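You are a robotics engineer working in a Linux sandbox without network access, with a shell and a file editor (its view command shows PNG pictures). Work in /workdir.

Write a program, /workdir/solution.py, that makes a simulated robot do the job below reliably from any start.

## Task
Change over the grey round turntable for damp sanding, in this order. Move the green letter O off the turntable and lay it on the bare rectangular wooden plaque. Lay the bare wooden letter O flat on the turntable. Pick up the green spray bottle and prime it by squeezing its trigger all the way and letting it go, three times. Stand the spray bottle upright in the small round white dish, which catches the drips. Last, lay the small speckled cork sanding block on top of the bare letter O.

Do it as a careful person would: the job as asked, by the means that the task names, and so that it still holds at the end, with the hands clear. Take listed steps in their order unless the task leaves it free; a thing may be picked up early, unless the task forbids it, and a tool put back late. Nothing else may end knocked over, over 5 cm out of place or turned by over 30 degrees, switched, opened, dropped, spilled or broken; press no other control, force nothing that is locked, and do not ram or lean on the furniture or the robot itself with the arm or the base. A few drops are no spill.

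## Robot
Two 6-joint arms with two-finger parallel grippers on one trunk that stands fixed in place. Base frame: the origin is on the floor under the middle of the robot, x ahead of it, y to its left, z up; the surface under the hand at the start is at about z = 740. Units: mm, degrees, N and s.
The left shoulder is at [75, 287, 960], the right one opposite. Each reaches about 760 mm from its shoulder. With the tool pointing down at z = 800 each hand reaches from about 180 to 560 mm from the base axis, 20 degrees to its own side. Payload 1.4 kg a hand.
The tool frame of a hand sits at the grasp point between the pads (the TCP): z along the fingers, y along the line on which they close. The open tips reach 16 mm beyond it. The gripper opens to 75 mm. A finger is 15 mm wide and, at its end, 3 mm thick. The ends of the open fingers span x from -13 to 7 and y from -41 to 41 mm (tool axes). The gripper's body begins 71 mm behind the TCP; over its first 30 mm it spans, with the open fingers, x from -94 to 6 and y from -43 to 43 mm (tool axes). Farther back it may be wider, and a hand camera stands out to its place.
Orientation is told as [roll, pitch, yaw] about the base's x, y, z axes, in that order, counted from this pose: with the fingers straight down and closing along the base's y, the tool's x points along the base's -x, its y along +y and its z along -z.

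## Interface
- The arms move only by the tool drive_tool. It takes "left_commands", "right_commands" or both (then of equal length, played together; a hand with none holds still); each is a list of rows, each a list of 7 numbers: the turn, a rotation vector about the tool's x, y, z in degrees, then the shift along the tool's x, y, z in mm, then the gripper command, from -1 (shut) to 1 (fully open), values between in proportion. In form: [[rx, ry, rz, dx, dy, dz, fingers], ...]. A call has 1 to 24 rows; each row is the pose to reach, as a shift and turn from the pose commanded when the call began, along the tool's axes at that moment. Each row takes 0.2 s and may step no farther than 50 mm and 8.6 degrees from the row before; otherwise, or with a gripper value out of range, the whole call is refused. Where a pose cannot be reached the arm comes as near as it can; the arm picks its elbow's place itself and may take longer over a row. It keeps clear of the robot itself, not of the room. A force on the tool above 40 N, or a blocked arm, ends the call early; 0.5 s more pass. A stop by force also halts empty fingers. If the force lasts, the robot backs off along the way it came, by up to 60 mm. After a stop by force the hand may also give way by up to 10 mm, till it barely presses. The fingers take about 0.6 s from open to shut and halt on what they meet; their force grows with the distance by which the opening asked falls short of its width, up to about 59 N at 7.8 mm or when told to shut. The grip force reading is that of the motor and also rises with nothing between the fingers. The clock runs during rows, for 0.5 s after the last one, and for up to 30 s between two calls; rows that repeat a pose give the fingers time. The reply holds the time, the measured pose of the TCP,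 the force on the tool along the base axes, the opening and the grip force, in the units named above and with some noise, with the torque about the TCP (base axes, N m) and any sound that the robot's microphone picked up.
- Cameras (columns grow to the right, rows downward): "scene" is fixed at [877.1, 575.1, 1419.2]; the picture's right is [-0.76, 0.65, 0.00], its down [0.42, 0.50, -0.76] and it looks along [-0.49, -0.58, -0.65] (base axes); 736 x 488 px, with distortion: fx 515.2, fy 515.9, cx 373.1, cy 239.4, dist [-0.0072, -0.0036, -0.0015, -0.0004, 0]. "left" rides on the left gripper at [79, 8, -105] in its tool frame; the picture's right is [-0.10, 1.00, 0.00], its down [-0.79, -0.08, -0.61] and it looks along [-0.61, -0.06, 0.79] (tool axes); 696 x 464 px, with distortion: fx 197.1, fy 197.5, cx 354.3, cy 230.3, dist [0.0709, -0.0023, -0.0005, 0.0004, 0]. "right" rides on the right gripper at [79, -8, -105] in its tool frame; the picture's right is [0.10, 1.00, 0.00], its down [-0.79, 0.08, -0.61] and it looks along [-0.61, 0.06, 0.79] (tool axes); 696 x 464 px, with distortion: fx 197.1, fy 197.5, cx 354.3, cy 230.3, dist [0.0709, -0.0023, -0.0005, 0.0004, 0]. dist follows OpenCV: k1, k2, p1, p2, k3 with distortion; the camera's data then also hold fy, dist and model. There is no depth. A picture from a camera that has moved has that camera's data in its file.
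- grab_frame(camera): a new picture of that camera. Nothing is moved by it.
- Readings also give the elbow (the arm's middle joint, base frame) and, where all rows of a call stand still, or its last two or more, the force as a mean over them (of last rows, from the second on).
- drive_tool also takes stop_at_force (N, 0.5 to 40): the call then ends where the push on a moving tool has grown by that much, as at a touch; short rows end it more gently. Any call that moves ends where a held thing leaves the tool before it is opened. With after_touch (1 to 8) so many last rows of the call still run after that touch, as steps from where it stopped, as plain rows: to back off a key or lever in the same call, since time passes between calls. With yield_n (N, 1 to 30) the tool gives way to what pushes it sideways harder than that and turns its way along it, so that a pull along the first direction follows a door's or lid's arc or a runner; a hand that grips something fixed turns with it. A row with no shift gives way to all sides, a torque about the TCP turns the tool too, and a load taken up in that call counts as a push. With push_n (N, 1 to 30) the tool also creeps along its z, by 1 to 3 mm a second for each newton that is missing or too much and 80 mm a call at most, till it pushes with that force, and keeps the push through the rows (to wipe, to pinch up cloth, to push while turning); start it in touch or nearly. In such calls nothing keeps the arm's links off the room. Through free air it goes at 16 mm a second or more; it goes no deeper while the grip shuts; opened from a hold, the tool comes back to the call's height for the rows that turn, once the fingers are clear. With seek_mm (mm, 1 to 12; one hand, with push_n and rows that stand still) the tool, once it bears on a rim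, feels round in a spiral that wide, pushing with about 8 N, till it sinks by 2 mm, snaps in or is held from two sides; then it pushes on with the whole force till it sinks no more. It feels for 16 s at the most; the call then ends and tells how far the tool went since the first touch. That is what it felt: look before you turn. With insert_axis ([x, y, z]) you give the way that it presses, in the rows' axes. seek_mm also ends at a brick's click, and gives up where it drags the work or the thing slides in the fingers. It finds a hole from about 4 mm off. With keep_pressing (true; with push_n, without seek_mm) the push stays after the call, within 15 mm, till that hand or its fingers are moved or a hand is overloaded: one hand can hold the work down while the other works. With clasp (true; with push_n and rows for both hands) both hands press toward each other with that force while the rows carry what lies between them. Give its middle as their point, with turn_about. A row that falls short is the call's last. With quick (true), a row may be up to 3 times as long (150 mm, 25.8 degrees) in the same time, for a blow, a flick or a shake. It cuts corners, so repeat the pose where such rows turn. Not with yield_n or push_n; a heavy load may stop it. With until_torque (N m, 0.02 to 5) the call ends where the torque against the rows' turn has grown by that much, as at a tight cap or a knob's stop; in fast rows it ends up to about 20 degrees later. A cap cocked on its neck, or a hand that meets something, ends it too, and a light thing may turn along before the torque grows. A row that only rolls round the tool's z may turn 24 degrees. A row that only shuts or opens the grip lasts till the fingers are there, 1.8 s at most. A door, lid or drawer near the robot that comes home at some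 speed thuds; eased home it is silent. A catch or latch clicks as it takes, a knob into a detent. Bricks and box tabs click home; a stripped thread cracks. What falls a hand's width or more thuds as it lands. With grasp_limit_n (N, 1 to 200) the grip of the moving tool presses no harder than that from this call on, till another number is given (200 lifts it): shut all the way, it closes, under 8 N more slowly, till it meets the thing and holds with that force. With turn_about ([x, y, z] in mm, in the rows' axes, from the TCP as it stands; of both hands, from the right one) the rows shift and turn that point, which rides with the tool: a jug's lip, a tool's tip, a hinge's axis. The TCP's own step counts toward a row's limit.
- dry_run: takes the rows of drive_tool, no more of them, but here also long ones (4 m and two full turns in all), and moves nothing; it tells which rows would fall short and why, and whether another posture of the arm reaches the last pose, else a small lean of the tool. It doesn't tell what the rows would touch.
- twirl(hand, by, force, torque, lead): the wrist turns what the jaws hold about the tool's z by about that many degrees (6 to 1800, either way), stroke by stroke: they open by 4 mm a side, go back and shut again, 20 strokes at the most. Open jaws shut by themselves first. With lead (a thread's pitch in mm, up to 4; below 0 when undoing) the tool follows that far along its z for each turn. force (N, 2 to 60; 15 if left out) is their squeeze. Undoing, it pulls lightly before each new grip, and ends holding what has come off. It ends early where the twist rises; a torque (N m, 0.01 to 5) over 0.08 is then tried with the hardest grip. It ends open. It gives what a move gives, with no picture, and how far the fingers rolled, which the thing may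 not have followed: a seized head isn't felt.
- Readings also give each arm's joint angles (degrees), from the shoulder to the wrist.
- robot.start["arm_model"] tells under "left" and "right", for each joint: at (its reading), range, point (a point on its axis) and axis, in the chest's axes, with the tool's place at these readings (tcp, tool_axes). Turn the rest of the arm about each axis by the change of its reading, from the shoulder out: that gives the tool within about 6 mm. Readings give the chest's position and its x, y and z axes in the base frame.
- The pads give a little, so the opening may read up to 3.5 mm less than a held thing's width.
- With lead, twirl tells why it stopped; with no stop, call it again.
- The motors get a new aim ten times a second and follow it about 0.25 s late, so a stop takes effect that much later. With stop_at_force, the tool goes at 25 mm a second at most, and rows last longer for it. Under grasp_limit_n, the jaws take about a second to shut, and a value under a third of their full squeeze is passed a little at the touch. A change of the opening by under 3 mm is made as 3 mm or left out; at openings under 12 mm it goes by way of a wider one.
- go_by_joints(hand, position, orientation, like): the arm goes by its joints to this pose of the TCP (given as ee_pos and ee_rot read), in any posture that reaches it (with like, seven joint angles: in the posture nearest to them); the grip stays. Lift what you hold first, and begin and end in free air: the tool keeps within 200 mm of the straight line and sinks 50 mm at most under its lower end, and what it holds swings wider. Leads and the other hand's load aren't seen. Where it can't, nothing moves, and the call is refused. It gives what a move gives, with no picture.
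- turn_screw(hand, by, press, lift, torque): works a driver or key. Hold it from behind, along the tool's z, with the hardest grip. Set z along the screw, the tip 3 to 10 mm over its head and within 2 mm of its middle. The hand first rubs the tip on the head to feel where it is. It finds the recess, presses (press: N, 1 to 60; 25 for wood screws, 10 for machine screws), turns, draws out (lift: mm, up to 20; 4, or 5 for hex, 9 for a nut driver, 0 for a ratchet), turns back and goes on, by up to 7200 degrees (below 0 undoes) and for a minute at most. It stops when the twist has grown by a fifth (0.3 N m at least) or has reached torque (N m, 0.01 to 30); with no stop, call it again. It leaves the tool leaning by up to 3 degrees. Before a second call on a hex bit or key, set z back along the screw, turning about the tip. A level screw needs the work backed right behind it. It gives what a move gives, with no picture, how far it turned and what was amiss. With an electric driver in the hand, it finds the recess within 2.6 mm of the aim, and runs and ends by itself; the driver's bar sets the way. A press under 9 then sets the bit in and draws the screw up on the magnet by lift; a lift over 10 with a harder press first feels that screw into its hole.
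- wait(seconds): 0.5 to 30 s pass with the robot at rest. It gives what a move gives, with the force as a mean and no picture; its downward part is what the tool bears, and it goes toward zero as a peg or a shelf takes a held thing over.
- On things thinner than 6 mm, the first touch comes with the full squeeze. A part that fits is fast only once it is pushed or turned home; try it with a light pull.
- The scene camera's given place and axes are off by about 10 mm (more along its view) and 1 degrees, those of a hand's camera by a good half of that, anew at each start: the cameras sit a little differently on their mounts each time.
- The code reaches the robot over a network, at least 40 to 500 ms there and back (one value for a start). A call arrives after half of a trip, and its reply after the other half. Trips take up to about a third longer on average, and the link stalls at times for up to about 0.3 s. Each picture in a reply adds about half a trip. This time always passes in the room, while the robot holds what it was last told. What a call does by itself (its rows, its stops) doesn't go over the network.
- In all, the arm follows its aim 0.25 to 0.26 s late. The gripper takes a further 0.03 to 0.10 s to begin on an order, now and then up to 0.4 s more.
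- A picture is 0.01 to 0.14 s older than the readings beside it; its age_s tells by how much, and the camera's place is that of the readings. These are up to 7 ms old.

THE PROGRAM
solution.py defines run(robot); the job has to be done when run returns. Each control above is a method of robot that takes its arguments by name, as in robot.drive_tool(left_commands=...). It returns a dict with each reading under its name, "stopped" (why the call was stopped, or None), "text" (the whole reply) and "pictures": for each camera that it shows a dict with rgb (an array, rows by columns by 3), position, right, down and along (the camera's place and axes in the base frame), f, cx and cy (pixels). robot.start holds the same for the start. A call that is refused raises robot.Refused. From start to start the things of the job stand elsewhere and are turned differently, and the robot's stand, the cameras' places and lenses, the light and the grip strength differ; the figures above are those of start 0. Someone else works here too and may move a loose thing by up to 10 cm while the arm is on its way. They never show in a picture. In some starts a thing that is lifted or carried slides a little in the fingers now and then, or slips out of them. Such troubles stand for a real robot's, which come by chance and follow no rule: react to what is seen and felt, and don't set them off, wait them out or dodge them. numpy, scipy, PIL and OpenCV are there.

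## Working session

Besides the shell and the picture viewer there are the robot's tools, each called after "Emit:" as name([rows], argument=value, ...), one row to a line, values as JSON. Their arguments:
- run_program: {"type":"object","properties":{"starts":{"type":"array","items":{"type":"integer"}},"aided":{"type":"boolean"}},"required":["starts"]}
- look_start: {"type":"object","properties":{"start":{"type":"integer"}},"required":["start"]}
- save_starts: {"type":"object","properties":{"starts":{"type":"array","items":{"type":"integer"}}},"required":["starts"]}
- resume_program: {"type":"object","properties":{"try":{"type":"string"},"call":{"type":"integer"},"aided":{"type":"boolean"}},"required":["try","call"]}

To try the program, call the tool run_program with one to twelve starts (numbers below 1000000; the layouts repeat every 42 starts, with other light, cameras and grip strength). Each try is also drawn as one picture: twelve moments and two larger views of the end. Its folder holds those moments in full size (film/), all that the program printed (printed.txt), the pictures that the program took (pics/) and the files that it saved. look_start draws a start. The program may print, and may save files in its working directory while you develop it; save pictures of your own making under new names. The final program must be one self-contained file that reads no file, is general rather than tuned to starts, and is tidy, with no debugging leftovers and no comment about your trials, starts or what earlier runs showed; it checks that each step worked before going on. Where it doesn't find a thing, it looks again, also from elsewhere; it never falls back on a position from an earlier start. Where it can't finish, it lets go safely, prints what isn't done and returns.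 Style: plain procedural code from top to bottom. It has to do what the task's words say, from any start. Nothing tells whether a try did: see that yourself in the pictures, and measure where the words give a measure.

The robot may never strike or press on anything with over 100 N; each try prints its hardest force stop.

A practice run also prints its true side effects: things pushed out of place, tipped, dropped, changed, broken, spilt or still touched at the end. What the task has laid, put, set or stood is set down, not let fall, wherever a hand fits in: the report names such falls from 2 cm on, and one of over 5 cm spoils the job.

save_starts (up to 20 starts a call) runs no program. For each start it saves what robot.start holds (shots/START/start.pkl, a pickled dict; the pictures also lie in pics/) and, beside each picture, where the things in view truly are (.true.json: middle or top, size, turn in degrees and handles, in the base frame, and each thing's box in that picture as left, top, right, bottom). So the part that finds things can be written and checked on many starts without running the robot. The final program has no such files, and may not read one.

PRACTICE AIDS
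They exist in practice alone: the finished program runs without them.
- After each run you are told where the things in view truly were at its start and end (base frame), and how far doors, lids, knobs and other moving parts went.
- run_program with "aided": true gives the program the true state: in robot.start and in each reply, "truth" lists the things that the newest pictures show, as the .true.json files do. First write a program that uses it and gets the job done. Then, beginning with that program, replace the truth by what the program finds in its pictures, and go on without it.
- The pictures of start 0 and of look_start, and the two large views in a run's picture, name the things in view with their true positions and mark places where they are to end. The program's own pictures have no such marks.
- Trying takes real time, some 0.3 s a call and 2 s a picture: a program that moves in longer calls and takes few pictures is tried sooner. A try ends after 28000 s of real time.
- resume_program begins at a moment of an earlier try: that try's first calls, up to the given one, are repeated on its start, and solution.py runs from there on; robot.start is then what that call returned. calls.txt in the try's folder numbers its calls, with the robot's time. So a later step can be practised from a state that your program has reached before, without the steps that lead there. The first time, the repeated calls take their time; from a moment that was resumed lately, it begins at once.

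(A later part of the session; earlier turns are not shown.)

Emit:
run_program(starts=[3050,3051,3053,3054,3055,3056,3057,3058,3059,3060,3061,3062])

```text
start 3050: the program ran to its end; ended at 486 s after 277 calls; force stops 0; side effects: none; picture: runs/056_start3050/film.png
truly, at the start (base frame, mm): ring letter middle [503.0, 303.0, 813.0], turned 177.0 degrees; bare plaque middle [579.0, 490.0, 749.0], turned 174.0 degrees; bare oh letter middle [386.0, 91.0, 755.0], turned -12.0 degrees; banding wheel top top [540.0, 310.0, 798.0], turned -90.0 degrees; water mister middle [389.0, 471.0, 852.0], turned 103.0 degrees; small spray bottle trigger middle [396.0, 441.0, 920.0], turned to -0.0 degrees (shut 0.0, open 20.0); mixing dish middle [312.0, 641.0, 754.0], turned -61.0 degrees; sanding block middle [301.0, 360.0, 755.0], turned 81.0 degrees; mosaic letter middle [418.0, -227.0, 755.0], turned -90.0 degrees; tub lid middle [504.0, -389.0, 789.0], turned -144.0 degrees; stencilled serif letter middle [313.0, -393.0, 755.0], turned -90.0 degrees; filler tub middle [504.0, -389.0, 765.0], turned -144.0 degrees; stencilled tee letter middle [415.0, -101.0, 755.0], turned -90.0 degrees; daisy letter middle [438.0, -526.0, 758.0], turned -90.0 degrees; jar lid middle [667.0, -216.0, 819.0], turned -155.0 degrees; jar lid middle [628.0, -467.0, 805.0], turned -97.0 degrees
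truly, at the end (base frame, mm): ring letter middle [579.0, 491.0, 773.0], turned 84.0 degrees; bare plaque middle [579.0, 490.0, 749.0], turned 174.0 degrees; bare oh letter middle [540.0, 309.0, 813.0], turned 14.0 degrees; banding wheel top top [540.0, 310.0, 798.0], turned -88.0 degrees; water mister middle [305.0, 638.0, 862.0], turned 29.0 degrees; small spray bottle trigger middle [280.0, 623.0, 930.0], turned to -0.0 degrees (shut 0.0, open 20.0); mixing dish middle [312.0, 641.0, 754.0], turned -61.0 degrees; sanding block middle [541.0, 307.0, 844.0], turned -64.0 degrees; stencilled serif letter middle [313.0, -393.0, 755.0], turned -90.0 degrees; daisy letter middle [438.0, -526.0, 758.0], turned -90.0 degrees; tub lid middle [504.0, -389.0, 789.0], turned -144.0 degrees; bare aitch letter middle [490.0, 635.0, 755.0], turned -93.0 degrees; flowered mug middle [511.0, -695.0, 791.0], turned -154.0 degrees; filler tub middle [504.0, -389.0, 765.0], turned -144.0 degrees; banding wheel head middle [540.0, 310.0, 792.0], turned to 2.2 degrees (shut 0.0, open 360.0); mosaic letter middle [418.0, -227.0, 755.0], turned -90.0 degrees
truly, parts that move: small spray bottle trigger turns from 0 (shut) to 20 (open) degrees: -0 at the start, -0 to 20 on the way, -0 at the end; banding wheel head turns from 0 (shut) to 360 (open) degrees: -0 at the start, -0 to 2.7 on the way, 2.2 at the end; glue gun trigger turns from 0 (shut) to 22 (open) degrees: -0 at the start, -0 to -0 on the way, -0 at the end
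The turntable is changed over.

start 3051: the program ran to its end; ended at 480 s after 308 calls; force stops 0; side effects: none; picture: runs/056_start3051/film.png
truly, at the start (base frame, mm): ring letter middle [547.0, -197.0, 813.0], turned -143.0 degrees; bare plaque middle [654.0, -47.0, 749.0], turned 117.0 degrees; bare oh letter middle [304.0, -232.0, 755.0], turned -117.0 degrees; banding wheel top top [566.0, -198.0, 798.0], turned -135.0 degrees; water mister middle [544.0, 85.0, 852.0], turned -72.0 degrees; small spray bottle trigger middle [535.0, 114.0, 920.0], turned to -0.0 degrees (shut 0.0, open 20.0); mixing dish middle [488.0, 235.0, 754.0], turned -47.0 degrees; sanding block middle [264.0, -47.0, 755.0], turned 79.0 degrees; jar lid middle [284.0, -659.0, 819.0], turned 160.0 degrees; stencilled tee letter middle [187.0, -400.0, 755.0], turned -135.0 degrees; mosaic letter middle [100.0, -492.0, 755.0], turned -135.0 degrees; sage paint jar middle [284.0, -659.0, 782.0], turned 160.0 degrees; grey paintbrush middle [421.0, -567.0, 746.0], turned -57.0 degrees; tub lid middle [46.0, -667.0, 789.0], turned 171.0 degrees; crumpled glove middle [387.0, -684.0, 746.0]; filler tub middle [46.0, -667.0, 765.0], turned 171.0 degrees
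truly, at the end (base frame, mm): ring letter middle [658.0, -31.0, 773.0], turned -92.0 degrees; bare plaque middle [655.0, -47.0, 749.0], turned 117.0 degrees; bare oh letter middle [565.0, -199.0, 813.0], turned -60.0 degrees; banding wheel top top [566.0, -198.0, 798.0], turned -134.0 degrees; water mister middle [481.0, 230.0, 862.0], turned 16.0 degrees; small spray bottle trigger middle [452.0, 221.0, 930.0], turned to -0.0 degrees (shut 0.0, open 20.0); mixing dish middle [488.0, 235.0, 754.0], turned -48.0 degrees; sanding block middle [565.0, -199.0, 844.0], turned 29.0 degrees; jar lid middle [284.0, -659.0, 819.0], turned 160.0 degrees; stencilled tee letter middle [187.0, -400.0, 755.0], turned -135.0 degrees; sage paint jar middle [284.0, -659.0, 782.0], turned 160.0 degrees; mosaic letter middle [100.0, -492.0, 755.0], turned -135.0 degrees; tub lid middle [46.0, -667.0, 789.0], turned 171.0 degrees; grey paintbrush middle [421.0, -567.0, 746.0], turned -57.0 degrees; crumpled glove middle [387.0, -684.0, 746.0]; filler tub middle [46.0, -667.0, 765.0], turned 171.0 degrees
truly, parts that move: small spray bottle trigger turns from 0 (shut) to 20 (open) degrees: -0 at the start, -0 to 20 on the way, -0 at the end; banding wheel head turns from 0 (shut) to 360 (open) degrees: -0 at the start, -0 to 1.4 on the way, 1.4 at the end
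Trouble: the bottle does not rest well on the dish
The turntable is changed over.

start 3053: the program ran to its end; ended at 597 s after 392 calls; force stops 0; side effects: none; picture: runs/056_start3053/film.png
truly, at the start (base frame, mm): ring letter middle [605.0, -146.0, 813.0], turned 21.0 degrees; bare plaque middle [725.0, -47.0, 749.0], turned -61.0 degrees; bare oh letter middle [280.0, -83.0, 755.0], turned 29.0 degrees; banding wheel top top [601.0, -163.0, 798.0], turned -135.0 degrees; water mister middle [586.0, 71.0, 852.0], turned -37.0 degrees; small spray bottle trigger middle [562.0, 89.0, 920.0], turned to -0.0 degrees (shut 0.0, open 20.0); mixing dish middle [554.0, 258.0, 754.0], turned 109.0 degrees; sanding block middle [422.0, -16.0, 755.0], turned -153.0 degrees; stencilled tee letter middle [222.0, -365.0, 755.0], turned -135.0 degrees; banding wheel head middle [601.0, -163.0, 792.0], turned to -0.0 degrees (shut 0.0, open 360.0); banding wheel middle [601.0, -163.0, 762.0], turned -135.0 degrees; mosaic letter middle [135.0, -457.0, 755.0], turned -135.0 degrees
truly, at the end (base frame, mm): ring letter middle [725.0, -45.0, 773.0], turned 37.0 degrees; bare plaque middle [728.0, -49.0, 749.0], turned -62.0 degrees; bare oh letter middle [601.0, -164.0, 813.0], turned -87.0 degrees; banding wheel top top [601.0, -163.0, 798.0], turned -129.0 degrees; water mister middle [548.0, 265.0, 861.0], turned -64.0 degrees; small spray bottle trigger middle [531.0, 292.0, 929.0], turned to -0.0 degrees (shut 0.0, open 20.0); mixing dish middle [554.0, 258.0, 754.0], turned 108.0 degrees; sanding block middle [609.0, -165.0, 844.0], turned -178.0 degrees; jar lid middle [319.0, -624.0, 819.0], turned 160.0 degrees; sage paint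 jar middle [319.0, -624.0, 782.0], turned 160.0 degrees; mosaic letter middle [135.0, -457.0, 755.0], turned -135.0 degrees; stencilled tee letter middle [222.0, -365.0, 755.0], turned -135.0 degrees; tub lid middle [81.0, -632.0, 789.0], turned 171.0 degrees; filler tub middle [81.0, -632.0, 765.0], turned 171.0 degrees; black paintbrush middle [262.0, -789.0, 829.0], turned -174.0 degrees; grey paintbrush middle [457.0, -532.0, 746.0], turned -57.0 degrees
truly, parts that move: small spray bottle trigger turns from 0 (shut) to 20 (open) degrees: -0 at the start, -0 to 20 on the way, -0 at the end; banding wheel head turns from 0 (shut) to 360 (open) degrees: -0 at the start, -0 to 5.5 on the way, 5.5 at the end
The turntable is changed over.

start 3054: the program ran to its end; ended at 451 s after 234 calls; force stops 0; side effects: none; picture: runs/056_start3054/film.png
truly, at the start (base frame, mm): ring letter middle [586.0, -165.0, 813.0], turned 145.0 degrees; bare plaque middle [721.0, 0.0, 749.0], turned -45.0 degrees; bare oh letter middle [315.0, -172.0, 755.0], turned -57.0 degrees; banding wheel top top [601.0, -163.0, 798.0], turned -135.0 degrees; water mister middle [513.0, 114.0, 852.0], turned -60.0 degrees; small spray bottle trigger middle [498.0, 140.0, 920.0], turned to -0.0 degrees (shut 0.0, open 20.0); mixing dish middle [572.0, 251.0, 754.0], turned 154.0 degrees; sanding block middle [443.0, -79.0, 755.0], turned 155.0 degrees; jar lid middle [319.0, -624.0, 819.0], turned 160.0 degrees; stencilled tee letter middle [222.0, -365.0, 755.0], turned -135.0 degrees; mosaic letter middle [135.0, -457.0, 755.0], turned -135.0 degrees; sage paint jar middle [319.0, -624.0, 782.0], turned 160.0 degrees; tub lid middle [81.0, -632.0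, 789.0], turned 171.0 degrees; grey paintbrush middle [457.0, -532.0, 746.0], turned -57.0 degrees; filler tub middle [81.0, -632.0, 765.0], turned 171.0 degrees; crumpled glove middle [423.0, -648.0, 746.0]
truly, at the end (base frame, mm): ring letter middle [705.0, 8.0, 773.0], turned 115.0 degrees; bare plaque middle [723.0, 0.0, 749.0], turned -45.0 degrees; bare oh letter middle [603.0, -163.0, 813.0], turned -74.0 degrees; banding wheel top top [601.0, -163.0, 798.0], turned -136.0 degrees; water mister middle [564.0, 257.0, 861.0], turned -33.0 degrees; small spray bottle trigger middle [538.0, 274.0, 929.0], turned to -0.0 degrees (shut 0.0, open 20.0); mixing dish middle [572.0, 251.0, 754.0], turned 154.0 degrees; sanding block middle [611.0, -164.0, 844.0], turned -167.0 degrees; jar lid middle [319.0, -624.0, 819.0], turned 160.0 degrees; sage paint jar middle [319.0, -624.0, 782.0], turned 160.0 degrees; mosaic letter middle [135.0, -457.0, 755.0], turned -135.0 degrees; stencilled tee letter middle [222.0, -365.0, 755.0], turned -135.0 degrees; tub lid middle [81.0, -632.0, 789.0], turned 171.0 degrees; filler tub middle [81.0, -632.0, 765.0], turned 171.0 degrees; black paintbrush middle [263.0, -789.0, 829.0], turned -174.0 degrees; grey paintbrush middle [457.0, -532.0, 746.0], turned -57.0 degrees
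truly, parts that move: small spray bottle trigger turns from 0 (shut) to 20 (open) degrees: -0 at the start, -0 to 20 on the way, -0 at the end; banding wheel head turns from 0 (shut) to 360 (open) degrees: -0 at the start, -4.7 to -0 on the way, -0.7 at the end
The turntable is changed over.

start 3055: the program ran to its end; ended at 660 s after 384 calls; force stops 0; side effects: none; picture: runs/056_start3055/film.png
truly, at the start (base frame, mm): ring letter middle [637.0, -98.0, 813.0], turned -29.0 degrees; bare plaque middle [711.0, 35.0, 749.0], turned -27.0 degrees; bare oh letter middle [308.0, -64.0, 755.0], turned -125.0 degrees; banding wheel top top [636.0, -127.0, 798.0], turned -135.0 degrees; water mister middle [524.0, 112.0, 852.0], turned -45.0 degrees; small spray bottle trigger middle [503.0, 134.0, 920.0], turned to -0.0 degrees (shut 0.0, open 20.0); mixing dish middle [568.0, 231.0, 754.0], turned 5.0 degrees; sanding block middle [375.0, 100.0, 755.0], turned -170.0 degrees; stencilled tee letter middle [257.0, -329.0, 755.0], turned -135.0 degrees; banding wheel head middle [636.0, -127.0, 792.0], turned to -0.0 degrees (shut 0.0, open 360.0); mosaic letter middle [171.0, -421.0, 755.0], turned -135.0 degrees; banding wheel middle [636.0, -127.0, 762.0], turned -135.0 degrees
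truly, at the end (base frame, mm): ring letter middle [711.0, 36.0, 773.0], turned -117.0 degrees; bare plaque middle [712.0, 35.0, 749.0], turned -28.0 degrees; bare oh letter middle [638.0, -129.0, 813.0], turned -61.0 degrees; banding wheel top top [636.0, -127.0, 798.0], turned -132.0 degrees; water mister middle [565.0, 238.0, 862.0], turned -71.0 degrees; small spray bottle trigger middle [554.0, 266.0, 930.0], turned to -0.0 degrees (shut 0.0, open 20.0); mixing dish middle [569.0, 230.0, 754.0], turned 6.0 degrees; sanding block middle [645.0, -129.0, 844.0], turned -155.0 degrees; jar lid middle [355.0, -589.0, 819.0], turned 160.0 degrees; tub lid middle [117.0, -596.0, 789.0], turned 171.0 degrees; sage paint jar middle [355.0, -589.0, 782.0], turned 160.0 degrees; mosaic letter middle [171.0, -421.0, 755.0], turned -135.0 degrees; filler tub middle [117.0, -596.0, 765.0], turned 171.0 degrees; black paintbrush middle [298.0, -753.0, 829.0], turned -174.0 degrees; stencilled tee letter middle [257.0, -329.0, 755.0], turned -135.0 degrees; jar lid middle [149.0, -739.0, 805.0], turned -142.0 degrees
truly, parts that move: small spray bottle trigger turns from 0 (shut) to 20 (open) degrees: -0 at the start, -0 to 20 on the way, -0 at the end; banding wheel head turns from 0 (shut) to 360 (open) degrees: -0 at the start, -1.7 to 2.7 on the way, 2.6 at the end
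The turntable is changed over.

start 3056: the program ran to its end; ended at 501 s after 302 calls; force stops 0; side effects: none; picture: runs/056_start3056/film.png
truly, at the start (base frame, mm): ring letter middle [571.0, 364.0, 813.0], turned 33.0 degrees; bare plaque middle [627.0, 510.0, 749.0], turned -177.0 degrees; bare oh letter middle [493.0, 82.0, 755.0], turned 91.0 degrees; banding wheel top top [590.0, 360.0, 798.0], turned -90.0 degrees; water mister middle [251.0, 450.0, 852.0], turned -129.0 degrees; small spray bottle trigger middle [271.0, 473.0, 920.0], turned to -0.0 degrees (shut 0.0, open 20.0); mixing dish middle [280.0, 601.0, 754.0], turned -76.0 degrees; sanding block middle [262.0, 282.0, 755.0], turned 48.0 degrees; stencilled tee letter middle [465.0, -51.0, 755.0], turned -90.0 degrees; mosaic letter middle [468.0, -177.0, 755.0], turned -90.0 degrees; banding wheel head middle [590.0, 360.0, 792.0], turned to -0.0 degrees (shut 0.0, open 360.0); banding wheel middle [590.0, 360.0, 762.0], turned -90.0 degrees; filler crumb middle [319.0, -298.0, 741.0], turned -90.0 degrees
truly, at the end (base frame, mm): ring letter middle [636.0, 529.0, 773.0], turned 84.0 degrees; bare plaque middle [628.0, 510.0, 749.0], turned -177.0 degrees; bare oh letter middle [589.0, 360.0, 813.0], turned -62.0 degrees; water mister middle [289.0, 600.0, 862.0], turned 179.0 degrees; small spray bottle trigger middle [320.0, 599.0, 930.0], turned to -0.0 degrees (shut 0.0, open 20.0); mixing dish middle [281.0, 601.0, 754.0], turned -76.0 degrees; sanding block middle [592.0, 358.0, 844.0], turned -110.0 degrees; stencilled serif letter middle [363.0, -343.0, 755.0], turned -90.0 degrees; daisy letter middle [488.0, -476.0, 758.0], turned -90.0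 degrees; flowered mug middle [561.0, -645.0, 791.0], turned -154.0 degrees; patterned dish middle [302.0, -814.0, 750.0], turned 166.0 degrees; tub lid middle [554.0, -340.0, 789.0], turned -144.0 degrees
truly, parts that move: small spray bottle trigger turns from 0 (shut) to 20 (open) degrees: -0 at the start, -0 to 20 on the way, -0 at the end; banding wheel head turns from 0 (shut) to 360 (open) degrees: -0 at the start, -0 to 4.6 on the way, 4.1 at the end
Trouble: the bare O is not where it was
Trouble: the bare O slipped out of the left hand
The turntable is changed over.

start 3057: the program ran to its end; ended at 385 s after 216 calls; force stops 0; side effects: none; picture: runs/056_start3057/film.png
truly, at the start (base frame, mm): ring letter middle [538.0, 332.0, 813.0], turned 43.0 degrees; bare plaque middle [510.0, 501.0, 749.0], turned -7.0 degrees; bare oh letter middle [368.0, 83.0, 755.0], turned 11.0 degrees; banding wheel top top [540.0, 310.0, 798.0], turned -90.0 degrees; water mister middle [202.0, 466.0, 852.0], turned 1.0 degrees; small spray bottle trigger middle [171.0, 465.0, 920.0], turned to -0.0 degrees (shut 0.0, open 20.0); mixing dish middle [286.0, 662.0, 754.0], turned 136.0 degrees; sanding block middle [328.0, 283.0, 755.0], turned -162.0 degrees; stencilled tee letter middle [415.0, -101.0, 755.0], turned -90.0 degrees; banding wheel head middle [540.0, 310.0, 792.0], turned to -0.0 degrees (shut 0.0, open 360.0); mosaic letter middle [418.0, -227.0, 755.0], turned -90.0 degrees; banding wheel middle [540.0, 310.0, 762.0], turned -90.0 degrees; filler crumb middle [269.0, -348.0, 741.0], turned -90.0 degrees; bare aitch letter middle [490.0, 635.0, 755.0], turned -93.0 degrees
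truly, at the end (base frame, mm): ring letter middle [510.0, 504.0, 773.0], turned 84.0 degrees; bare plaque middle [510.0, 501.0, 749.0], turned -7.0 degrees; bare oh letter middle [540.0, 310.0, 813.0], turned 7.0 degrees; water mister middle [281.0, 658.0, 862.0], turned 35.0 degrees; small spray bottle trigger middle [256.0, 640.0, 930.0], turned to -0.0 degrees (shut 0.0, open 20.0); mixing dish middle [287.0, 663.0, 754.0], turned 137.0 degrees; sanding block middle [543.0, 310.0, 844.0], turned -116.0 degrees; stencilled serif letter middle [313.0, -393.0, 755.0], turned -90.0 degrees; daisy letter middle [438.0, -526.0, 758.0], turned -90.0 degrees; tub lid middle [504.0, -389.0, 789.0], turned -144.0 degrees; bare aitch letter middle [490.0, 635.0, 755.0], turned -93.0 degrees; filler tub middle [504.0, -389.0, 765.0], turned -144.0 degrees; flowered mug middle [511.0, -695.0, 791.0], turned -154.0 degrees; mosaic letter middle [418.0, -227.0, 755.0], turned -90.0 degrees; banding wheel head middle [540.0, 310.0, 792.0], turned to 6.9 degrees (shut 0.0, open 360.0)
truly, parts that move: small spray bottle trigger turns from 0 (shut) to 20 (open) degrees: -0 at the start, -0 to 20 on the way, -0 at the end; banding wheel head turns from 0 (shut) to 360 (open) degrees: -0 at the start, -0 to 6.9 on the way, 6.9 at the end
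The turntable is changed over.

start 3058: the program ran to its end; ended at 403 s after 275 calls; force stops 0; side effects: none; picture: runs/056_start3058/film.png
truly, at the start (base frame, mm): ring letter middle [615.0, -147.0, 813.0], turned -172.0 degrees; bare plaque middle [728.0, -44.0, 749.0], turned -63.0 degrees; bare oh letter middle [397.0, -115.0, 755.0], turned 167.0 degrees; banding wheel top top [601.0, -163.0, 798.0], turned -135.0 degrees; water mister middle [470.0, 178.0, 852.0], turned -33.0 degrees; small spray bottle trigger middle [444.0, 194.0, 920.0], turned to -0.0 degrees (shut 0.0, open 20.0); mixing dish middle [610.0, 245.0, 754.0], turned -46.0 degrees; sanding block middle [293.0, 12.0, 755.0], turned -128.0 degrees; stencilled tee letter middle [222.0, -365.0, 755.0], turned -135.0 degrees; banding wheel head middle [601.0, -163.0, 792.0], turned to 0.0 degrees (shut 0.0, open 360.0); banding wheel middle [601.0, -163.0, 762.0], turned -135.0 degrees; mosaic letter middle [135.0, -457.0, 755.0], turned -135.0 degrees
truly, at the end (base frame, mm): ring letter middle [712.0, 1.0, 773.0], turned 117.0 degrees; bare plaque middle [729.0, -44.0, 749.0], turned -63.0 degrees; bare oh letter middle [601.0, -164.0, 813.0], turned 161.0 degrees; water mister middle [602.0, 244.0, 862.0], turned 3.0 degrees; small spray bottle trigger middle [572.0, 241.0, 930.0], turned to -0.0 degrees (shut 0.0, open 20.0); mixing dish middle [610.0, 246.0, 754.0], turned -46.0 degrees; sanding block middle [603.0, -165.0, 844.0], turned -116.0 degrees; jar lid middle [319.0, -624.0, 819.0], turned 160.0 degrees; sage paint jar middle [319.0, -624.0, 782.0], turned 160.0 degrees; mosaic letter middle [135.0, -457.0, 755.0], turned -135.0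 degrees; tub lid middle [81.0, -632.0, 789.0], turned 171.0 degrees; stencilled tee letter middle [222.0, -365.0, 755.0], turned -135.0 degrees; filler tub middle [81.0, -632.0, 765.0], turned 171.0 degrees; black paintbrush middle [263.0, -789.0, 829.0], turned -174.0 degrees; jar lid middle [114.0, -775.0, 805.0], turned -142.0 degrees; grey paintbrush middle [457.0, -532.0, 746.0], turned -57.0 degrees
truly, parts that move: small spray bottle trigger turns from 0 (shut) to 20 (open) degrees: -0 at the start, -0 to 20 on the way, -0 at the end; banding wheel head turns from 0 (shut) to 360 (open) degrees: 0 at the start, -9.2 to 0 on the way, -9.2 at the end
The turntable is changed over.

start 3059: the program ran to its end; ended at 379 s after 228 calls; force stops 0; side effects: none; picture: runs/056_start3059/film.png
truly, at the start (base frame, mm): ring letter middle [617.0, 11.0, 813.0], turned 93.0 degrees; bare plaque middle [602.0, 169.0, 749.0], turned 5.0 degrees; bare oh letter middle [578.0, -240.0, 755.0], turned 29.0 degrees; banding wheel top top [640.0, 10.0, 798.0], turned -90.0 degrees; water mister middle [295.0, 70.0, 852.0], turned -24.0 degrees; small spray bottle trigger middle [267.0, 83.0, 920.0], turned to -0.0 degrees (shut 0.0, open 20.0); mixing dish middle [404.0, 292.0, 754.0], turned 18.0 degrees; sanding block middle [320.0, -106.0, 755.0], turned 117.0 degrees; banding wheel head middle [640.0, 10.0, 792.0], turned to -0.0 degrees (shut 0.0, open 360.0); bare aitch letter middle [590.0, 335.0, 755.0], turned -93.0 degrees; stencilled tee letter middle [515.0, -401.0, 755.0], turned -90.0 degrees; banding wheel middle [640.0, 10.0, 762.0], turned -90.0 degrees
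truly, at the end (base frame, mm): ring letter middle [603.0, 180.0, 773.0], turned 95.0 degrees; bare plaque middle [604.0, 169.0, 749.0], turned 5.0 degrees; bare oh letter middle [641.0, 11.0, 813.0], turned 107.0 degrees; water mister middle [394.0, 292.0, 861.0], turned 3.0 degrees; small spray bottle trigger middle [362.0, 292.0, 929.0], turned to -0.0 degrees (shut 0.0, open 20.0); mixing dish middle [404.0, 292.0, 754.0], turned 18.0 degrees; sanding block middle [646.0, 7.0, 844.0], turned 158.0 degrees; stencilled serif letter middle [413.0, -693.0, 755.0], turned -90.0 degrees; mosaic letter middle [518.0, -527.0, 755.0], turned -90.0 degrees; stencilled tee letter middle [515.0, -401.0, 755.0], turned -90.0 degrees
truly, parts that move: small spray bottle trigger turns from 0 (shut) to 20 (open) degrees: -0 at the start, -0 to 20 on the way, -0 at the end; banding wheel head turns from 0 (shut) to 360 (open) degrees: -0 at the start, -0 to 5.4 on the way, 5.4 at the end
The turntable is changed over.

start 3060: the program ran to its end; ended at 499 s after 297 calls; force stops 0; side effects: none; picture: runs/056_start3060/film.png
truly, at the start (base frame, mm): ring letter middle [299.0, -587.0, 813.0], turned -38.0 degrees; bare plaque middle [510.0, -560.0, 749.0], turned -90.0 degrees; bare oh letter middle [98.0, -514.0, 755.0], turned 173.0 degrees; banding wheel top top [310.0, -590.0, 798.0], turned 180.0 degrees; water mister middle [390.0, -383.0, 852.0], turned 128.0 degrees; small spray bottle trigger middle [409.0, -407.0, 920.0], turned to -0.0 degrees (shut 0.0, open 20.0); mixing dish middle [603.0, -374.0, 754.0], turned -4.0 degrees; sanding block middle [268.0, -229.0, 755.0], turned -153.0 degrees; banding wheel head middle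 [310.0, -590.0, 792.0], turned to -0.0 degrees (shut 0.0, open 360.0)
truly, at the end (base frame, mm): ring letter middle [509.0, -560.0, 773.0], turned 0.0 degrees; bare plaque middle [510.0, -560.0, 749.0], turned -90.0 degrees; bare oh letter middle [311.0, -590.0, 813.0], turned 156.0 degrees; banding wheel top top [310.0, -590.0, 798.0], turned -174.0 degrees; water mister middle [611.0, -370.0, 861.0], turned -179.0 degrees; small spray bottle trigger middle [641.0, -367.0, 930.0], turned to -0.0 degrees (shut 0.0, open 20.0); mixing dish middle [604.0, -374.0, 754.0], turned -5.0 degrees; sanding block middle [310.0, -593.0, 844.0], turned -133.0 degrees; banding wheel head middle [310.0, -590.0, 792.0], turned to 5.8 degrees (shut 0.0, open 360.0); plain mint letter middle [320.0, -805.0, 755.0], turned -100.0 degrees; stencilled tee letter middle [-101.0, -465.0, 755.0], turned 180.0 degrees
truly, parts that move: small spray bottle trigger turns from 0 (shut) to 20 (open) degrees: -0 at the start, -0 to 20 on the way, -0 at the end; banding wheel head turns from 0 (shut) to 360 (open) degrees: -0 at the start, -0 to 5.8 on the way, 5.8 at the end
Trouble: the fingers did not get round the trigger
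The turntable is changed over.

start 3061: the program ran to its end; ended at 140 s after 63 calls; force stops 0; side effects: mister tipped; picture: runs/056_start3061/film.png
truly, at the start (base frame, mm): ring letter middle [631.0, -230.0, 813.0], turned -129.0 degrees; bare plaque middle [726.0, -80.0, 749.0], turned 137.0 degrees; bare oh letter middle [277.0, -153.0, 755.0], turned -44.0 degrees; banding wheel top top [636.0, -198.0, 798.0], turned -135.0 degrees; water mister middle [595.0, 51.0, 852.0], turned 163.0 degrees; small spray bottle trigger middle [624.0, 42.0, 920.0], turned to -0.0 degrees (shut 0.0, open 20.0); mixing dish middle [738.0, 222.0, 754.0], turned 171.0 degrees; sanding block middle [442.0, -91.0, 755.0], turned -21.0 degrees; mosaic letter middle [171.0, -492.0, 755.0], turned -135.0 degrees; stencilled tee letter middle [258.0, -400.0, 755.0], turned -135.0 degrees; jar lid middle [355.0, -659.0, 819.0], turned 160.0 degrees; tub lid middle [117.0, -667.0, 789.0], turned 171.0 degrees; sage paint jar middle [355.0, -659.0, 782.0], turned 160.0 degrees; filler tub middle [117.0, -667.0, 765.0], turned 171.0 degrees; stencilled serif letter middle [-21.0, -535.0, 755.0], turned -135.0 degrees; grey paintbrush middle [492.0, -567.0, 746.0], turned -57.0 degrees
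truly, at the end (base frame, mm): ring letter middle [631.0, -230.0, 813.0], turned -129.0 degrees; bare plaque middle [726.0, -80.0, 749.0], turned 137.0 degrees; bare oh letter middle [277.0, -153.0, 755.0], turned -44.0 degrees; banding wheel top top [636.0, -198.0, 798.0], turned -135.0 degrees; water mister middle [641.0, 230.0, 762.0], turned 175.0 degrees; small spray bottle trigger middle [677.0, 295.0, 756.0], turned to -0.0 degrees (shut 0.0, open 20.0); mixing dish middle [738.0, 224.0, 754.0], turned 171.0 degrees; sanding block middle [442.0, -91.0, 755.0], turned -21.0 degrees; jar lid middle [355.0, -659.0, 819.0], turned 160.0 degrees; mosaic letter middle [171.0, -492.0, 755.0], turned -135.0 degrees; stencilled tee letter middle [258.0, -400.0, 755.0], turned -135.0 degrees; tub lid middle [117.0, -667.0, 789.0], turned 171.0 degrees; sage paint jar middle [355.0, -659.0, 782.0], turned 160.0 degrees; filler tub middle [117.0, -667.0, 765.0], turned 171.0 degrees; black paintbrush middle [298.0, -824.0, 829.0], turned -174.0 degrees; stencilled serif letter middle [-21.0, -535.0, 755.0], turned -135.0 degrees
truly, parts that move: small spray bottle trigger turns from 0 (shut) to 20 (open) degrees: -0 at the start, -0 to -0 on the way, -0 at the end; banding wheel head turns from 0 (shut) to 360 (open) degrees: 0 at the start, 0 to 0 on the way, 0 at the end
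Trouble: the bottle slipped out of the left hand
Trouble: no grasp of the green O will do
Trouble: no grasp of the green O will do
Trouble: no grasp of the green O will do
Trouble: no grasp of the green O will do
Trouble: no grasp of the green O will do
Trouble: no grasp of the green O will do
Not done: lay the green O on the plaque; lay the bare O on the turntable; prime the bottle; stand the bottle in the dish; lay the block on the bare O; check that all of it holds

start 3062: the program ran to its end; ended at 441 s after 238 calls; force stops 0; side effects: none; picture: runs/056_start3062/film.png
truly, at the start (base frame, mm): ring letter middle [573.0, -228.0, 813.0], turned 49.0 degrees; bare plaque middle [695.0, -90.0, 749.0], turned -28.0 degrees; bare oh letter middle [345.0, -204.0, 755.0], turned 112.0 degrees; banding wheel top top [601.0, -233.0, 798.0], turned -135.0 degrees; water mister middle [414.0, 78.0, 852.0], turned -23.0 degrees; small spray bottle trigger middle [385.0, 90.0, 920.0], turned to -0.0 degrees (shut 0.0, open 20.0); mixing dish middle [575.0, 94.0, 754.0], turned 117.0 degrees; sanding block middle [433.0, -93.0, 755.0], turned 132.0 degrees; stencilled tee letter middle [222.0, -436.0, 755.0], turned -135.0 degrees; mosaic letter middle [135.0, -527.0, 755.0], turned -135.0 degrees; jar lid middle [319.0, -695.0, 819.0], turned 160.0 degrees; sage paint jar middle [319.0, -695.0, 782.0], turned 160.0 degrees; tub lid middle [81.0, -703.0, 789.0], turned 171.0 degrees; filler tub middle [81.0, -703.0, 765.0], turned 171.0 degrees; grey paintbrush middle [457.0, -603.0, 746.0], turned -57.0 degrees; stencilled serif letter middle [-57.0, -570.0, 755.0], turned -135.0 degrees
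truly, at the end (base frame, mm): ring letter middle [692.0, -75.0, 773.0], turned 81.0 degrees; bare plaque middle [696.0, -90.0, 749.0], turned -29.0 degrees; bare oh letter middle [601.0, -234.0, 813.0], turned 119.0 degrees; banding wheel top top [601.0, -233.0, 798.0], turned -135.0 degrees; water mister middle [567.0, 97.0, 861.0], turned -19.0 degrees; small spray bottle trigger middle [537.0, 108.0, 929.0], turned to -0.0 degrees (shut 0.0, open 20.0); mixing dish middle [575.0, 94.0, 754.0], turned 117.0 degrees; sanding block middle [604.0, -234.0, 844.0], turned -152.0 degrees; stencilled tee letter middle [222.0, -436.0, 755.0], turned -135.0 degrees; jar lid middle [319.0, -695.0, 819.0], turned 160.0 degrees; mosaic letter middle [135.0, -527.0, 755.0], turned -135.0 degrees; sage paint jar middle [319.0, -695.0, 782.0], turned 160.0 degrees; tub lid middle [81.0, -703.0, 789.0], turned 171.0 degrees; filler tub middle [81.0, -703.0, 765.0], turned 171.0 degrees; grey paintbrush middle [457.0, -603.0, 746.0], turned -57.0 degrees; crumpled glove middle [423.0, -719.0, 746.0]
truly, parts that move: small spray bottle trigger turns from 0 (shut) to 20 (open) degrees: -0 at the start, -0 to 20 on the way, -0 at the end; banding wheel head turns from 0 (shut) to 360 (open) degrees: -0 at the start, -2.1 to -0 on the way, -0.1 at the end
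The turntable is changed over.
```

View /workdir/runs/056_start3061/film.png

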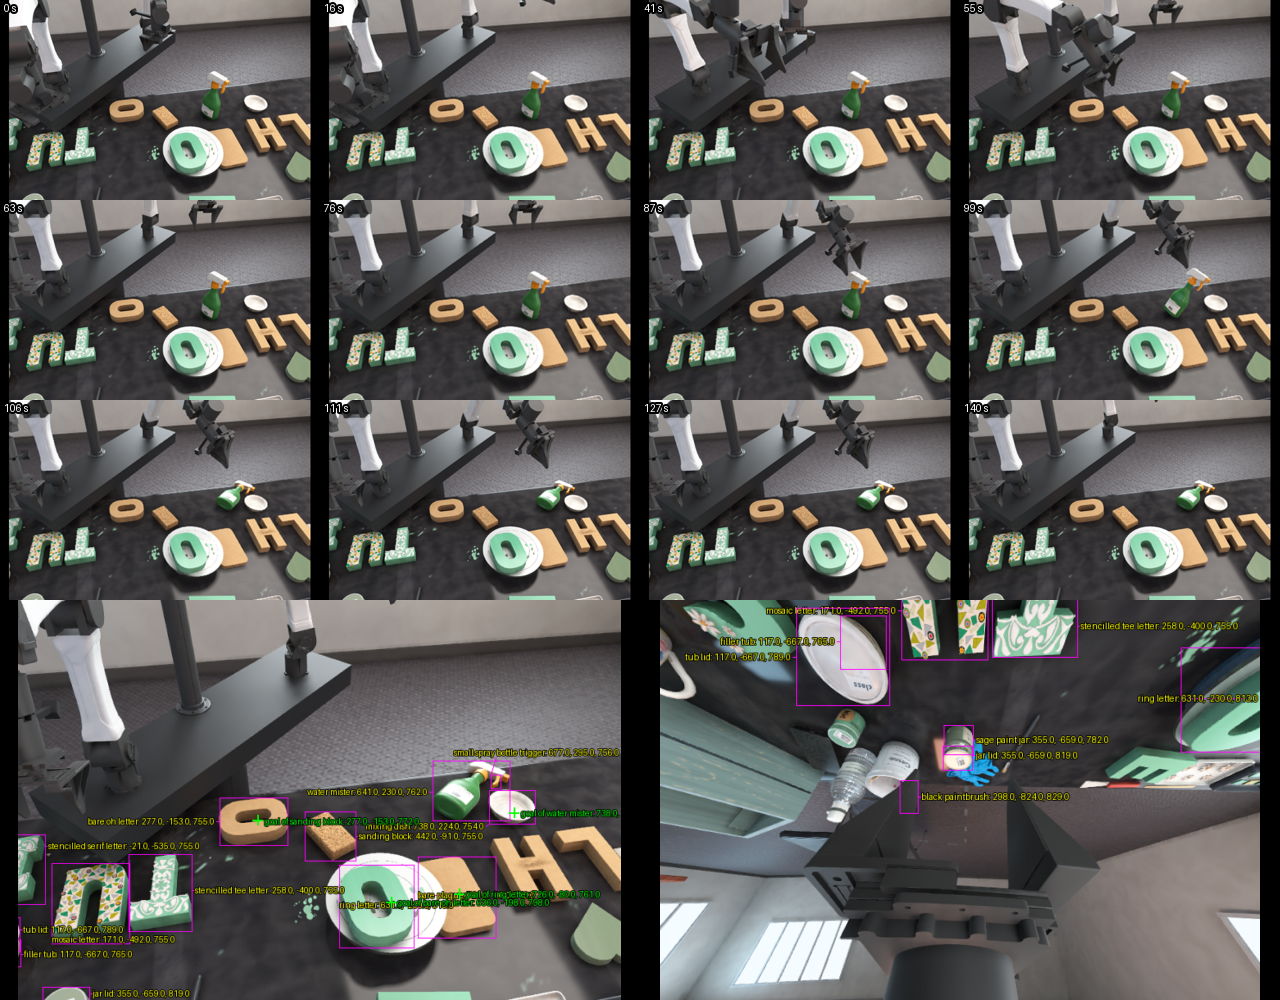

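```bash
cd /workdir; cut -c1-260 runs/056_start3061/calls.txt | tail -40; ls runs/056_start3061/pics; ls dev; cat dev/mk.sh
```

```text
24 61.6 s drive_tool
25 62.7 s wait
26 62.8 s grab_frame
27 66.7 s wait
28 66.8 s grab_frame
29 76.4 s wait
30 76.5 s grab_frame
31 78.6 s go_by_joints
32 81.6 s drive_tool
33 82.8 s drive_tool
34 83.9 s wait
35 83.9 s grab_frame
36 86.4 s drive_tool
37 87.5 s wait
38 87.6 s grab_frame
39 89.3 s drive_tool
40 92.1 s drive_tool
41 93.5 s drive_tool
42 94.3 s go_by_joints
43 95.1 s go_by_joints
44 96.0 s go_by_joints
45 96.7 s go_by_joints
46 97.5 s go_by_joints
47 98.3 s go_by_joints
48 99.0 s go_by_joints
49 100.1 s wait
50 100.2 s grab_frame
51 105.7 s wait
52 105.8 s grab_frame
53 111.3 s wait
54 111.4 s grab_frame
55 116.8 s wait
56 116.9 s grab_frame
57 121.8 s wait
58 121.8 s grab_frame
59 126.9 s wait
60 126.9 s grab_frame
61 131.9 s go_by_joints
62 137.3 s drive_tool
63 140.2 s drive_tool
000_left.json
000_left.png
000_right.json
000_right.png
000_scene.json
000_scene.png
007_left.json
007_left.png
013_right.json
013_right.png
019_left.json
019_left.png
024_right.json
024_right.png
029_left.json
029_left.png
034_scene.json
034_scene.png
036_scene.json
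036_scene.png
039_scene.json
039_scene.png
045_left.json
045_left.png
049_left.json
049_left.png
063_scene.json
063_scene.png
066_scene.json
066_scene.png
068_scene.json
068_scene.png
070_scene.json
070_scene.png
072_scene.json
072_scene.png
074_scene.json
074_scene.png
cam0.py
campose.pkl
ed.py
errdata.pkl
exp_seat.py
explore1.py
explore2.py
explore3.py
explore4.py
final_v4.py
final_v9.py
fitlog.py
kin0.py
lag.py
lg.sh
load.py
mk.sh
mont.py
mounts.pkl
plan0.py
scenecams.pkl
snap.py
stats.py
t1.py
t10.py
t11.py
t12.py
t13.py
t14.py
t15.py
t16.py
t17.py
t18.py
t19.py
t2.py
t20.py
t21.py
t22.py
t23.py
t3.py
t30.py
t32.py
t4.py
t40.py
t5.py
t6.py
t7.py
t8.py
t9.py
top.py
vis0.py
w
wrap.py
#!/bin/sh
cd /workdir; if [ "$1" = final ]; then cat src/[a-f]_*.py > solution.py; else cat src/[a-f]_*.py dev/wrap.py > solution.py; fi; python -c "import solution" && wc -l solution.py
```

```bash
cd /workdir; grep -l "bottle slipped" runs/*/printed.txt | while read f; do d=$(dirname $f); echo "$d: $(grep -c 'bottle slipped' $f) slips; last: $(tail -1 $f | cut -c1-100)"; done; echo; echo "runs:"; ls runs | wc -l; cat dev/wrap.py; cat dev/mont.py
```

```text
runs/010_start0: 1 slips; last: Not done: stand the bottle in the dish; lay the block on the bare O
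runs/028_start22: 1 slips; last: The turntable is changed over.
runs/028_start30: 1 slips; last: Not done: prime the bottle; stand the bottle in the dish; lay the block on the bare O; check that al
runs/028_start41: 1 slips; last: Not done: prime the bottle; stand the bottle in the dish; lay the block on the bare O; check that al
runs/028_start8: 1 slips; last: Not done: prime the bottle; stand the bottle in the dish; lay the block on the bare O; check that al
runs/034_start1011: 1 slips; last: The turntable is changed over.
runs/034_start1018: 2 slips; last: The turntable is changed over.
runs/036_start1020: 1 slips; last: The turntable is changed over.
runs/036_start1022: 1 slips; last: The turntable is changed over.
runs/037_start1032: 1 slips; last: The turntable is changed over.
runs/039_start1023: 1 slips; last: (-3, 3) True tilt 2 est 1.5 rel [-1.5  1.1 -0.5] dish [630.0, 292.0] 177.0 t 758.7
runs/040_start1046: 1 slips; last: The turntable is changed over.
runs/040_start2021: 1 slips; last: The turntable is changed over.
runs/040_start2022: 1 slips; last: The turntable is changed over.
runs/043_start2029: 1 slips; last: The turntable is changed over.
runs/043_start2032: 1 slips; last: The turntable is changed over.
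runs/052_start2036: 1 slips; last: The turntable is changed over.
runs/053_start2052: 1 slips; last: The turntable is changed over.
runs/055_start3047: 1 slips; last: The turntable is changed over.
runs/056_start3061: 1 slips; last: Not done: lay the green O on the plaque; lay the bare O on the turntable; prime the bottle; stand th

runs:
272


# ================= development wrapper
import sys, pickle, time, copy, traceback
_N={'green O':'ring letter','bare O':'bare oh letter','plaque':'bare plaque','block':'sanding block','dish':'mixing dish','turntable':'banding wheel top','bottle':'water mister'}
_LOG=[]; _SNAP=[]; _T={'truth':None,'time':0,'calls':0,'pic':None}
np.set_printoptions(precision=1,suppress=True,linewidth=220)
def _log(*a): _LOG.append('%3d %5.1f '%(_T['calls'],_T['time'])+' '.join(str(x) for x in a))
_SLIPS=[]
def _slip(robot,f,k,kw):
    w=_T.get('world')
    if not _SLIPS or not w or k!='drive_tool': return
    h='left' if 'left_commands' in kw else 'right'; n=held(w,h); rows=kw[h+'_commands']
    fr=sys._getframe(); names=[]
    while fr: names.append(fr.f_code.co_name); fr=fr.f_back
    if 'rng' not in _T:
        _T['rng']=np.random.default_rng(int(abs(sum(robot.start['left_ee_pos']))*10)); _T['when']={x:_T['rng'].choice(['lift','travel']) for x in _SLIPS}
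    if n in _SLIPS and _T['when'][n] in names and len(rows)>5:
        _SLIPS.remove(n); m=int(_T['rng'].integers(len(rows)//3,len(rows)))
        f(**{h+'_commands':rows[:m]}); f(**{h+'_commands':[[0]*6+[min(1,w['width'][h]/37.5-1+0.25)]]*2}); r=f(**{h+'_commands':[[0]*6+[-1]]*2}); _T['calls']+=2
        _log('!! FORCED DROP',n,_T['when'][n],m,len(rows))
        return {**r,'stopped':'the held thing left the tool'}
class _Robot:
    def __init__(s,r): s.r=r; s.start=r.start; s.Refused=r.Refused; _T['truth']=r.start.get('truth')
    def __getattr__(s,k):
        f=getattr(s.r,k)
        def g(**kw):
            _T['calls']+=1
            r=_slip(s.r,f,k,kw) or f(**kw); _T['time']=r.get('time_s',_T['time'])
            if k=='grab_frame': _T['truth']=r.get('truth'); _T['pic']=r['pictures'][kw['camera']]
            elif k=='drive_tool' or r['stopped']:
                h='left' if 'left_commands' in kw or kw.get('hand')=='left' else 'right'
                snd=r['text'][r['text'].find('sound'):][:80].replace('\n',' ') if 'sound' in r['text'] else ''
                _log('     ',k[:5],h[0],len(kw.get(h+'_commands',[])),np.array(r[h+'_ee_pos']),'w',r[h+'_width'],'f',r[h+'_finger_force'],np.array(r[h+'_contact_force']),(r['stopped'] or '')[:70],snd,*[l[:260] for l in r['text'].split('\n') if 'reach' in l or 'short' in l])
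            return r
        return g
def _errs(world):
    if not _T['truth']: return ''
    out=''
    things=_T['truth']['things'] if isinstance(_T['truth'],dict) else _T['truth']
    d={t['name']:t for t in things}; E={}
    for k,n in _N.items():
        if n in d and k in world['belief']['place']:
            t=d[n]; c=np.array(t.get('centre',t.get('top')))
            m={'bottle':[-8.7,0,112.5],'turntable':[0,0,58],'dish':[0,0,14],'plaque':[0,0,9]}.get(k,[0,0,15.3])
            T=thing_pose(world,k); E[k]=(apply(T,np.array([m],float))[0]-c,t,T)
    if not E: return ''
    common=np.median([e[0] for e in E.values()],0); out='(%.0f,%.0f,%.0f)'%tuple(common)
    for k,(e,t,T) in E.items():
        e=e-common
        if norm(e)>3 or world['belief']['holder'][k] or t.get('tilt',0)>2: out+=' %s(%.0f,%.0f,%.0f%s)'%(k[:3],*e,' t%s/%.0f'%(t.get('tilt'),np.degrees(np.arccos(min(1,T[2,2])))) if world['belief']['holder'][k] or t.get('tilt') else '')
    if 'small spray bottle trigger' in d and d['small spray bottle trigger']['now']>0.5: out+=' trig %s'%d['small spray bottle trigger']['now']
    if 'banding wheel head' in d and abs(d['banding wheel head']['now']-_T.get('wheel',0))>1.5: _T['wheel']=d['banding wheel head']['now']; out+=' WHEEL %s'%_T['wheel']
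    return out
_prepare=prepare
def prepare(world,camera,picture):
    v=_prepare(world,camera,picture); v['raw']={**picture,'rgb':cv2.imencode('.jpg',picture['rgb'],[1,98,cv2.IMWRITE_JPEG_SAMPLING_FACTOR,cv2.IMWRITE_JPEG_SAMPLING_FACTOR_444])[1]}; v['truth']=_T['truth']; return v
_study=study
def study(world,view,wanted=(),jury=()):
    anywhere=bool(jury)
    snap=copy.deepcopy({k:v for k,v in world.items() if k not in('robot','views','clutter gap','outside','off table','dice')})
    snap['angles'],snap['width']=view['angles'],view['width']
    t=time.process_time(); seen=_study(world,view,wanted,jury)
    _SNAP.append({'world':snap,'camera':view['camera'],'wanted':list(wanted),'anywhere':anywhere,'truth':view['truth'],'pic':view['raw'],'after':world['belief'],'call':_T['calls']})
    new=[n[:3] for n in THINGS if n in snap['belief']['place'] and np.max(apart(snap['belief']['place'][n],world['belief']['place'][n])[0])>12]
    _log('look#%d'%(len(_SNAP)-1),view['camera'],' '.join(n[:3]+('?' if n not in seen else '') for n in wanted),'|',' '.join(n[:3] for n in seen),'|','JUMP %s'%new if new else '',_errs(world),'%.1fs'%(time.process_time()-t))
    return seen
def _trace(name,show=lambda a,r:''):
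    f=globals()[name]
    def g(*a,**k):
        t=time.process_time()
        try: r=f(*a,**k)
        except Exception as e: _log('!!',name,repr(e)[:150]); raise
        _log('<',name,[x for x in a[1:] if isinstance(x,str)],show(a,r),'%.1fs'%(time.process_time()-t)); return r
    globals()[name]=g
def _d(T):
    z=T[:3,2]; return '%s h%.0f t%.0f'%(T[:3,3],np.degrees(np.arctan2(z[1],z[0])),np.degrees(np.arccos(np.clip(-z[2],-1,1))))
_trace('plan',lambda a,r:'cost %.1f %s %s spot %s'%(r[0],r[1],r[2] is not None and _d(thing_pose(a[0],a[1])@r[2]),r[3] is not None and r[3][:3,3]))
_trace('home_in',lambda a,r:'miss %s %.1fdeg'%(tool_pose(a[0],a[1])[:3,3]-a[2]()[:3,3]-a[3],apart(a[2](),tool_pose(a[0],a[1]))[1]))
_trace('glide',lambda a,r:'miss %s %.1fdeg'%(tool_pose(a[0],a[1])[:3,3]-a[2][:3,3],apart(a[2],tool_pose(a[0],a[1]))[1]))
_trace('travel',lambda a,r:_d(a[2])+' miss %s'%(tool_pose(a[0],a[1])[:3,3]-a[2][:3,3]))
_trace('route',lambda a,r:'n %d gap %.0f'%(len(r),path_cost(a[0],a[1],forward(a[1],r)[0])[1].min()))
_trace('calibrate',lambda a,r:'%s %s'%(a[0]['belief']['error'][SLOT[a[1]]][9:],np.array([q for q,_ in fit(a[0]['belief'],r,FINGERS,False)[1].values()])*10))
for _n in ('unfold','pick','set_down','lift','locate','squeeze_trigger','get_clear'): _trace(_n,lambda a,r:r if r is not None else '')
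_JOINTS=[]
_follow=follow
def follow(world,hand,corners):
    q0=world['angles'][hand]; _follow(world,hand,corners); n=held(world,hand)
    _JOINTS.append((_T['calls'],hand,q0,world['angles'][hand],backward(hand,world['aim'][hand])[0],n,world['belief']['place'].get(n),sys._getframe(1).f_code.co_name))
_trace('watch_bottle')
_trace('best_push',lambda a,r:'gain %.0f %s %s seat %s -> %s'%(r[0],r[1],_d(thing_pose(a[0],a[1])@r[3]),(inv(thing_pose(a[0],a[2]))@thing_pose(a[0],a[1]))[:2,3],(inv(thing_pose(a[0],a[2]))@thing_pose(a[0],a[1])@r[4])[:2,3]))
_trace('push_on',lambda a,r:'seat %s'%(inv(thing_pose(a[0],a[2]))@thing_pose(a[0],a[1]))[:2,3])
_first_world=first_world
def first_world(robot):
    _T['world']=_first_world(robot); return _T['world']
_run=run
def run(robot):
    try: _run(_Robot(robot))
    except Exception: print(traceback.format_exc()[-1500:])
    open('log.txt','w').write('\n'.join(_LOG)+'\n')
    w=_T['world']; pickle.dump({'snaps':_SNAP,'joints':_JOINTS,'maps':{k:w[k] for k in('clutter gap','outside','off table')}},open('snaps.pkl','wb'))
_EARLY={}
_let_go=let_go
def let_go(world,hand,T=None):
    n=held(world,hand); fr=sys._getframe(1)
    if _EARLY.get(n) and fr.f_code.co_name=='set_down' and fr.f_locals['target']:
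        _EARLY[n]-=1; _log('!! FORCED EARLY',n); raise RuntimeError(f"the {n} met something before it was down")
    _let_go(world,hand,T)
import cv2, numpy as np
def montage(ims, cols=2, out='/tmp/a.png', size=(696,464), gamma=1.0, labels=None):
    ims=[cv2.resize(np.ascontiguousarray(i),size,interpolation=cv2.INTER_CUBIC if i.shape[1]<size[0] else cv2.INTER_AREA) for i in ims]
    if gamma!=1: ims=[(255*(i/255.)**gamma).astype('uint8') for i in ims]
    if labels:
        for i,l in zip(ims,labels): cv2.putText(i,str(l),(5,18),0,0.55,(255,255,0),2)
    while len(ims)%cols: ims.append(ims[0]*0)
    m=np.vstack([np.hstack(ims[k:k+cols]) for k in range(0,len(ims),cols)])
    cv2.imwrite(out,m[...,::-1])
```

```bash
cd /workdir; python3 - <<'E'
from PIL import Image
d='runs/056_start3061/'
import glob
f=sorted(glob.glob(d+'film/*.png'))
print(f)
ims=[Image.open(d+'pics/049_left.png').convert('RGB'),Image.open([x for x in f if '_99s' in x][0]).convert('RGB'),Image.open(d+'pics/063_scene.png').convert('RGB'),Image.open([x for x in f if '_87s' in x][0]).convert('RGB')]
W=Image.new('RGB',(1480,980))
for k,i in enumerate(ims): W.paste(i,((k%2)*740,(k//2)*490))
W.save('dev/w/m.png')
E
```

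```text
['runs/056_start3061/film/00_0s.png', 'runs/056_start3061/film/01_16s.png', 'runs/056_start3061/film/02_41s.png', 'runs/056_start3061/film/03_55s.png', 'runs/056_start3061/film/04_63s.png', 'runs/056_start3061/film/05_76s.png', 'runs/056_start3061/film/06_87s.png', 'runs/056_start3061/film/07_99s.png', 'runs/056_start3061/film/08_106s.png', 'runs/056_start3061/film/09_111s.png', 'runs/056_start3061/film/10_127s.png', 'runs/056_start3061/film/11_140s.png']
```

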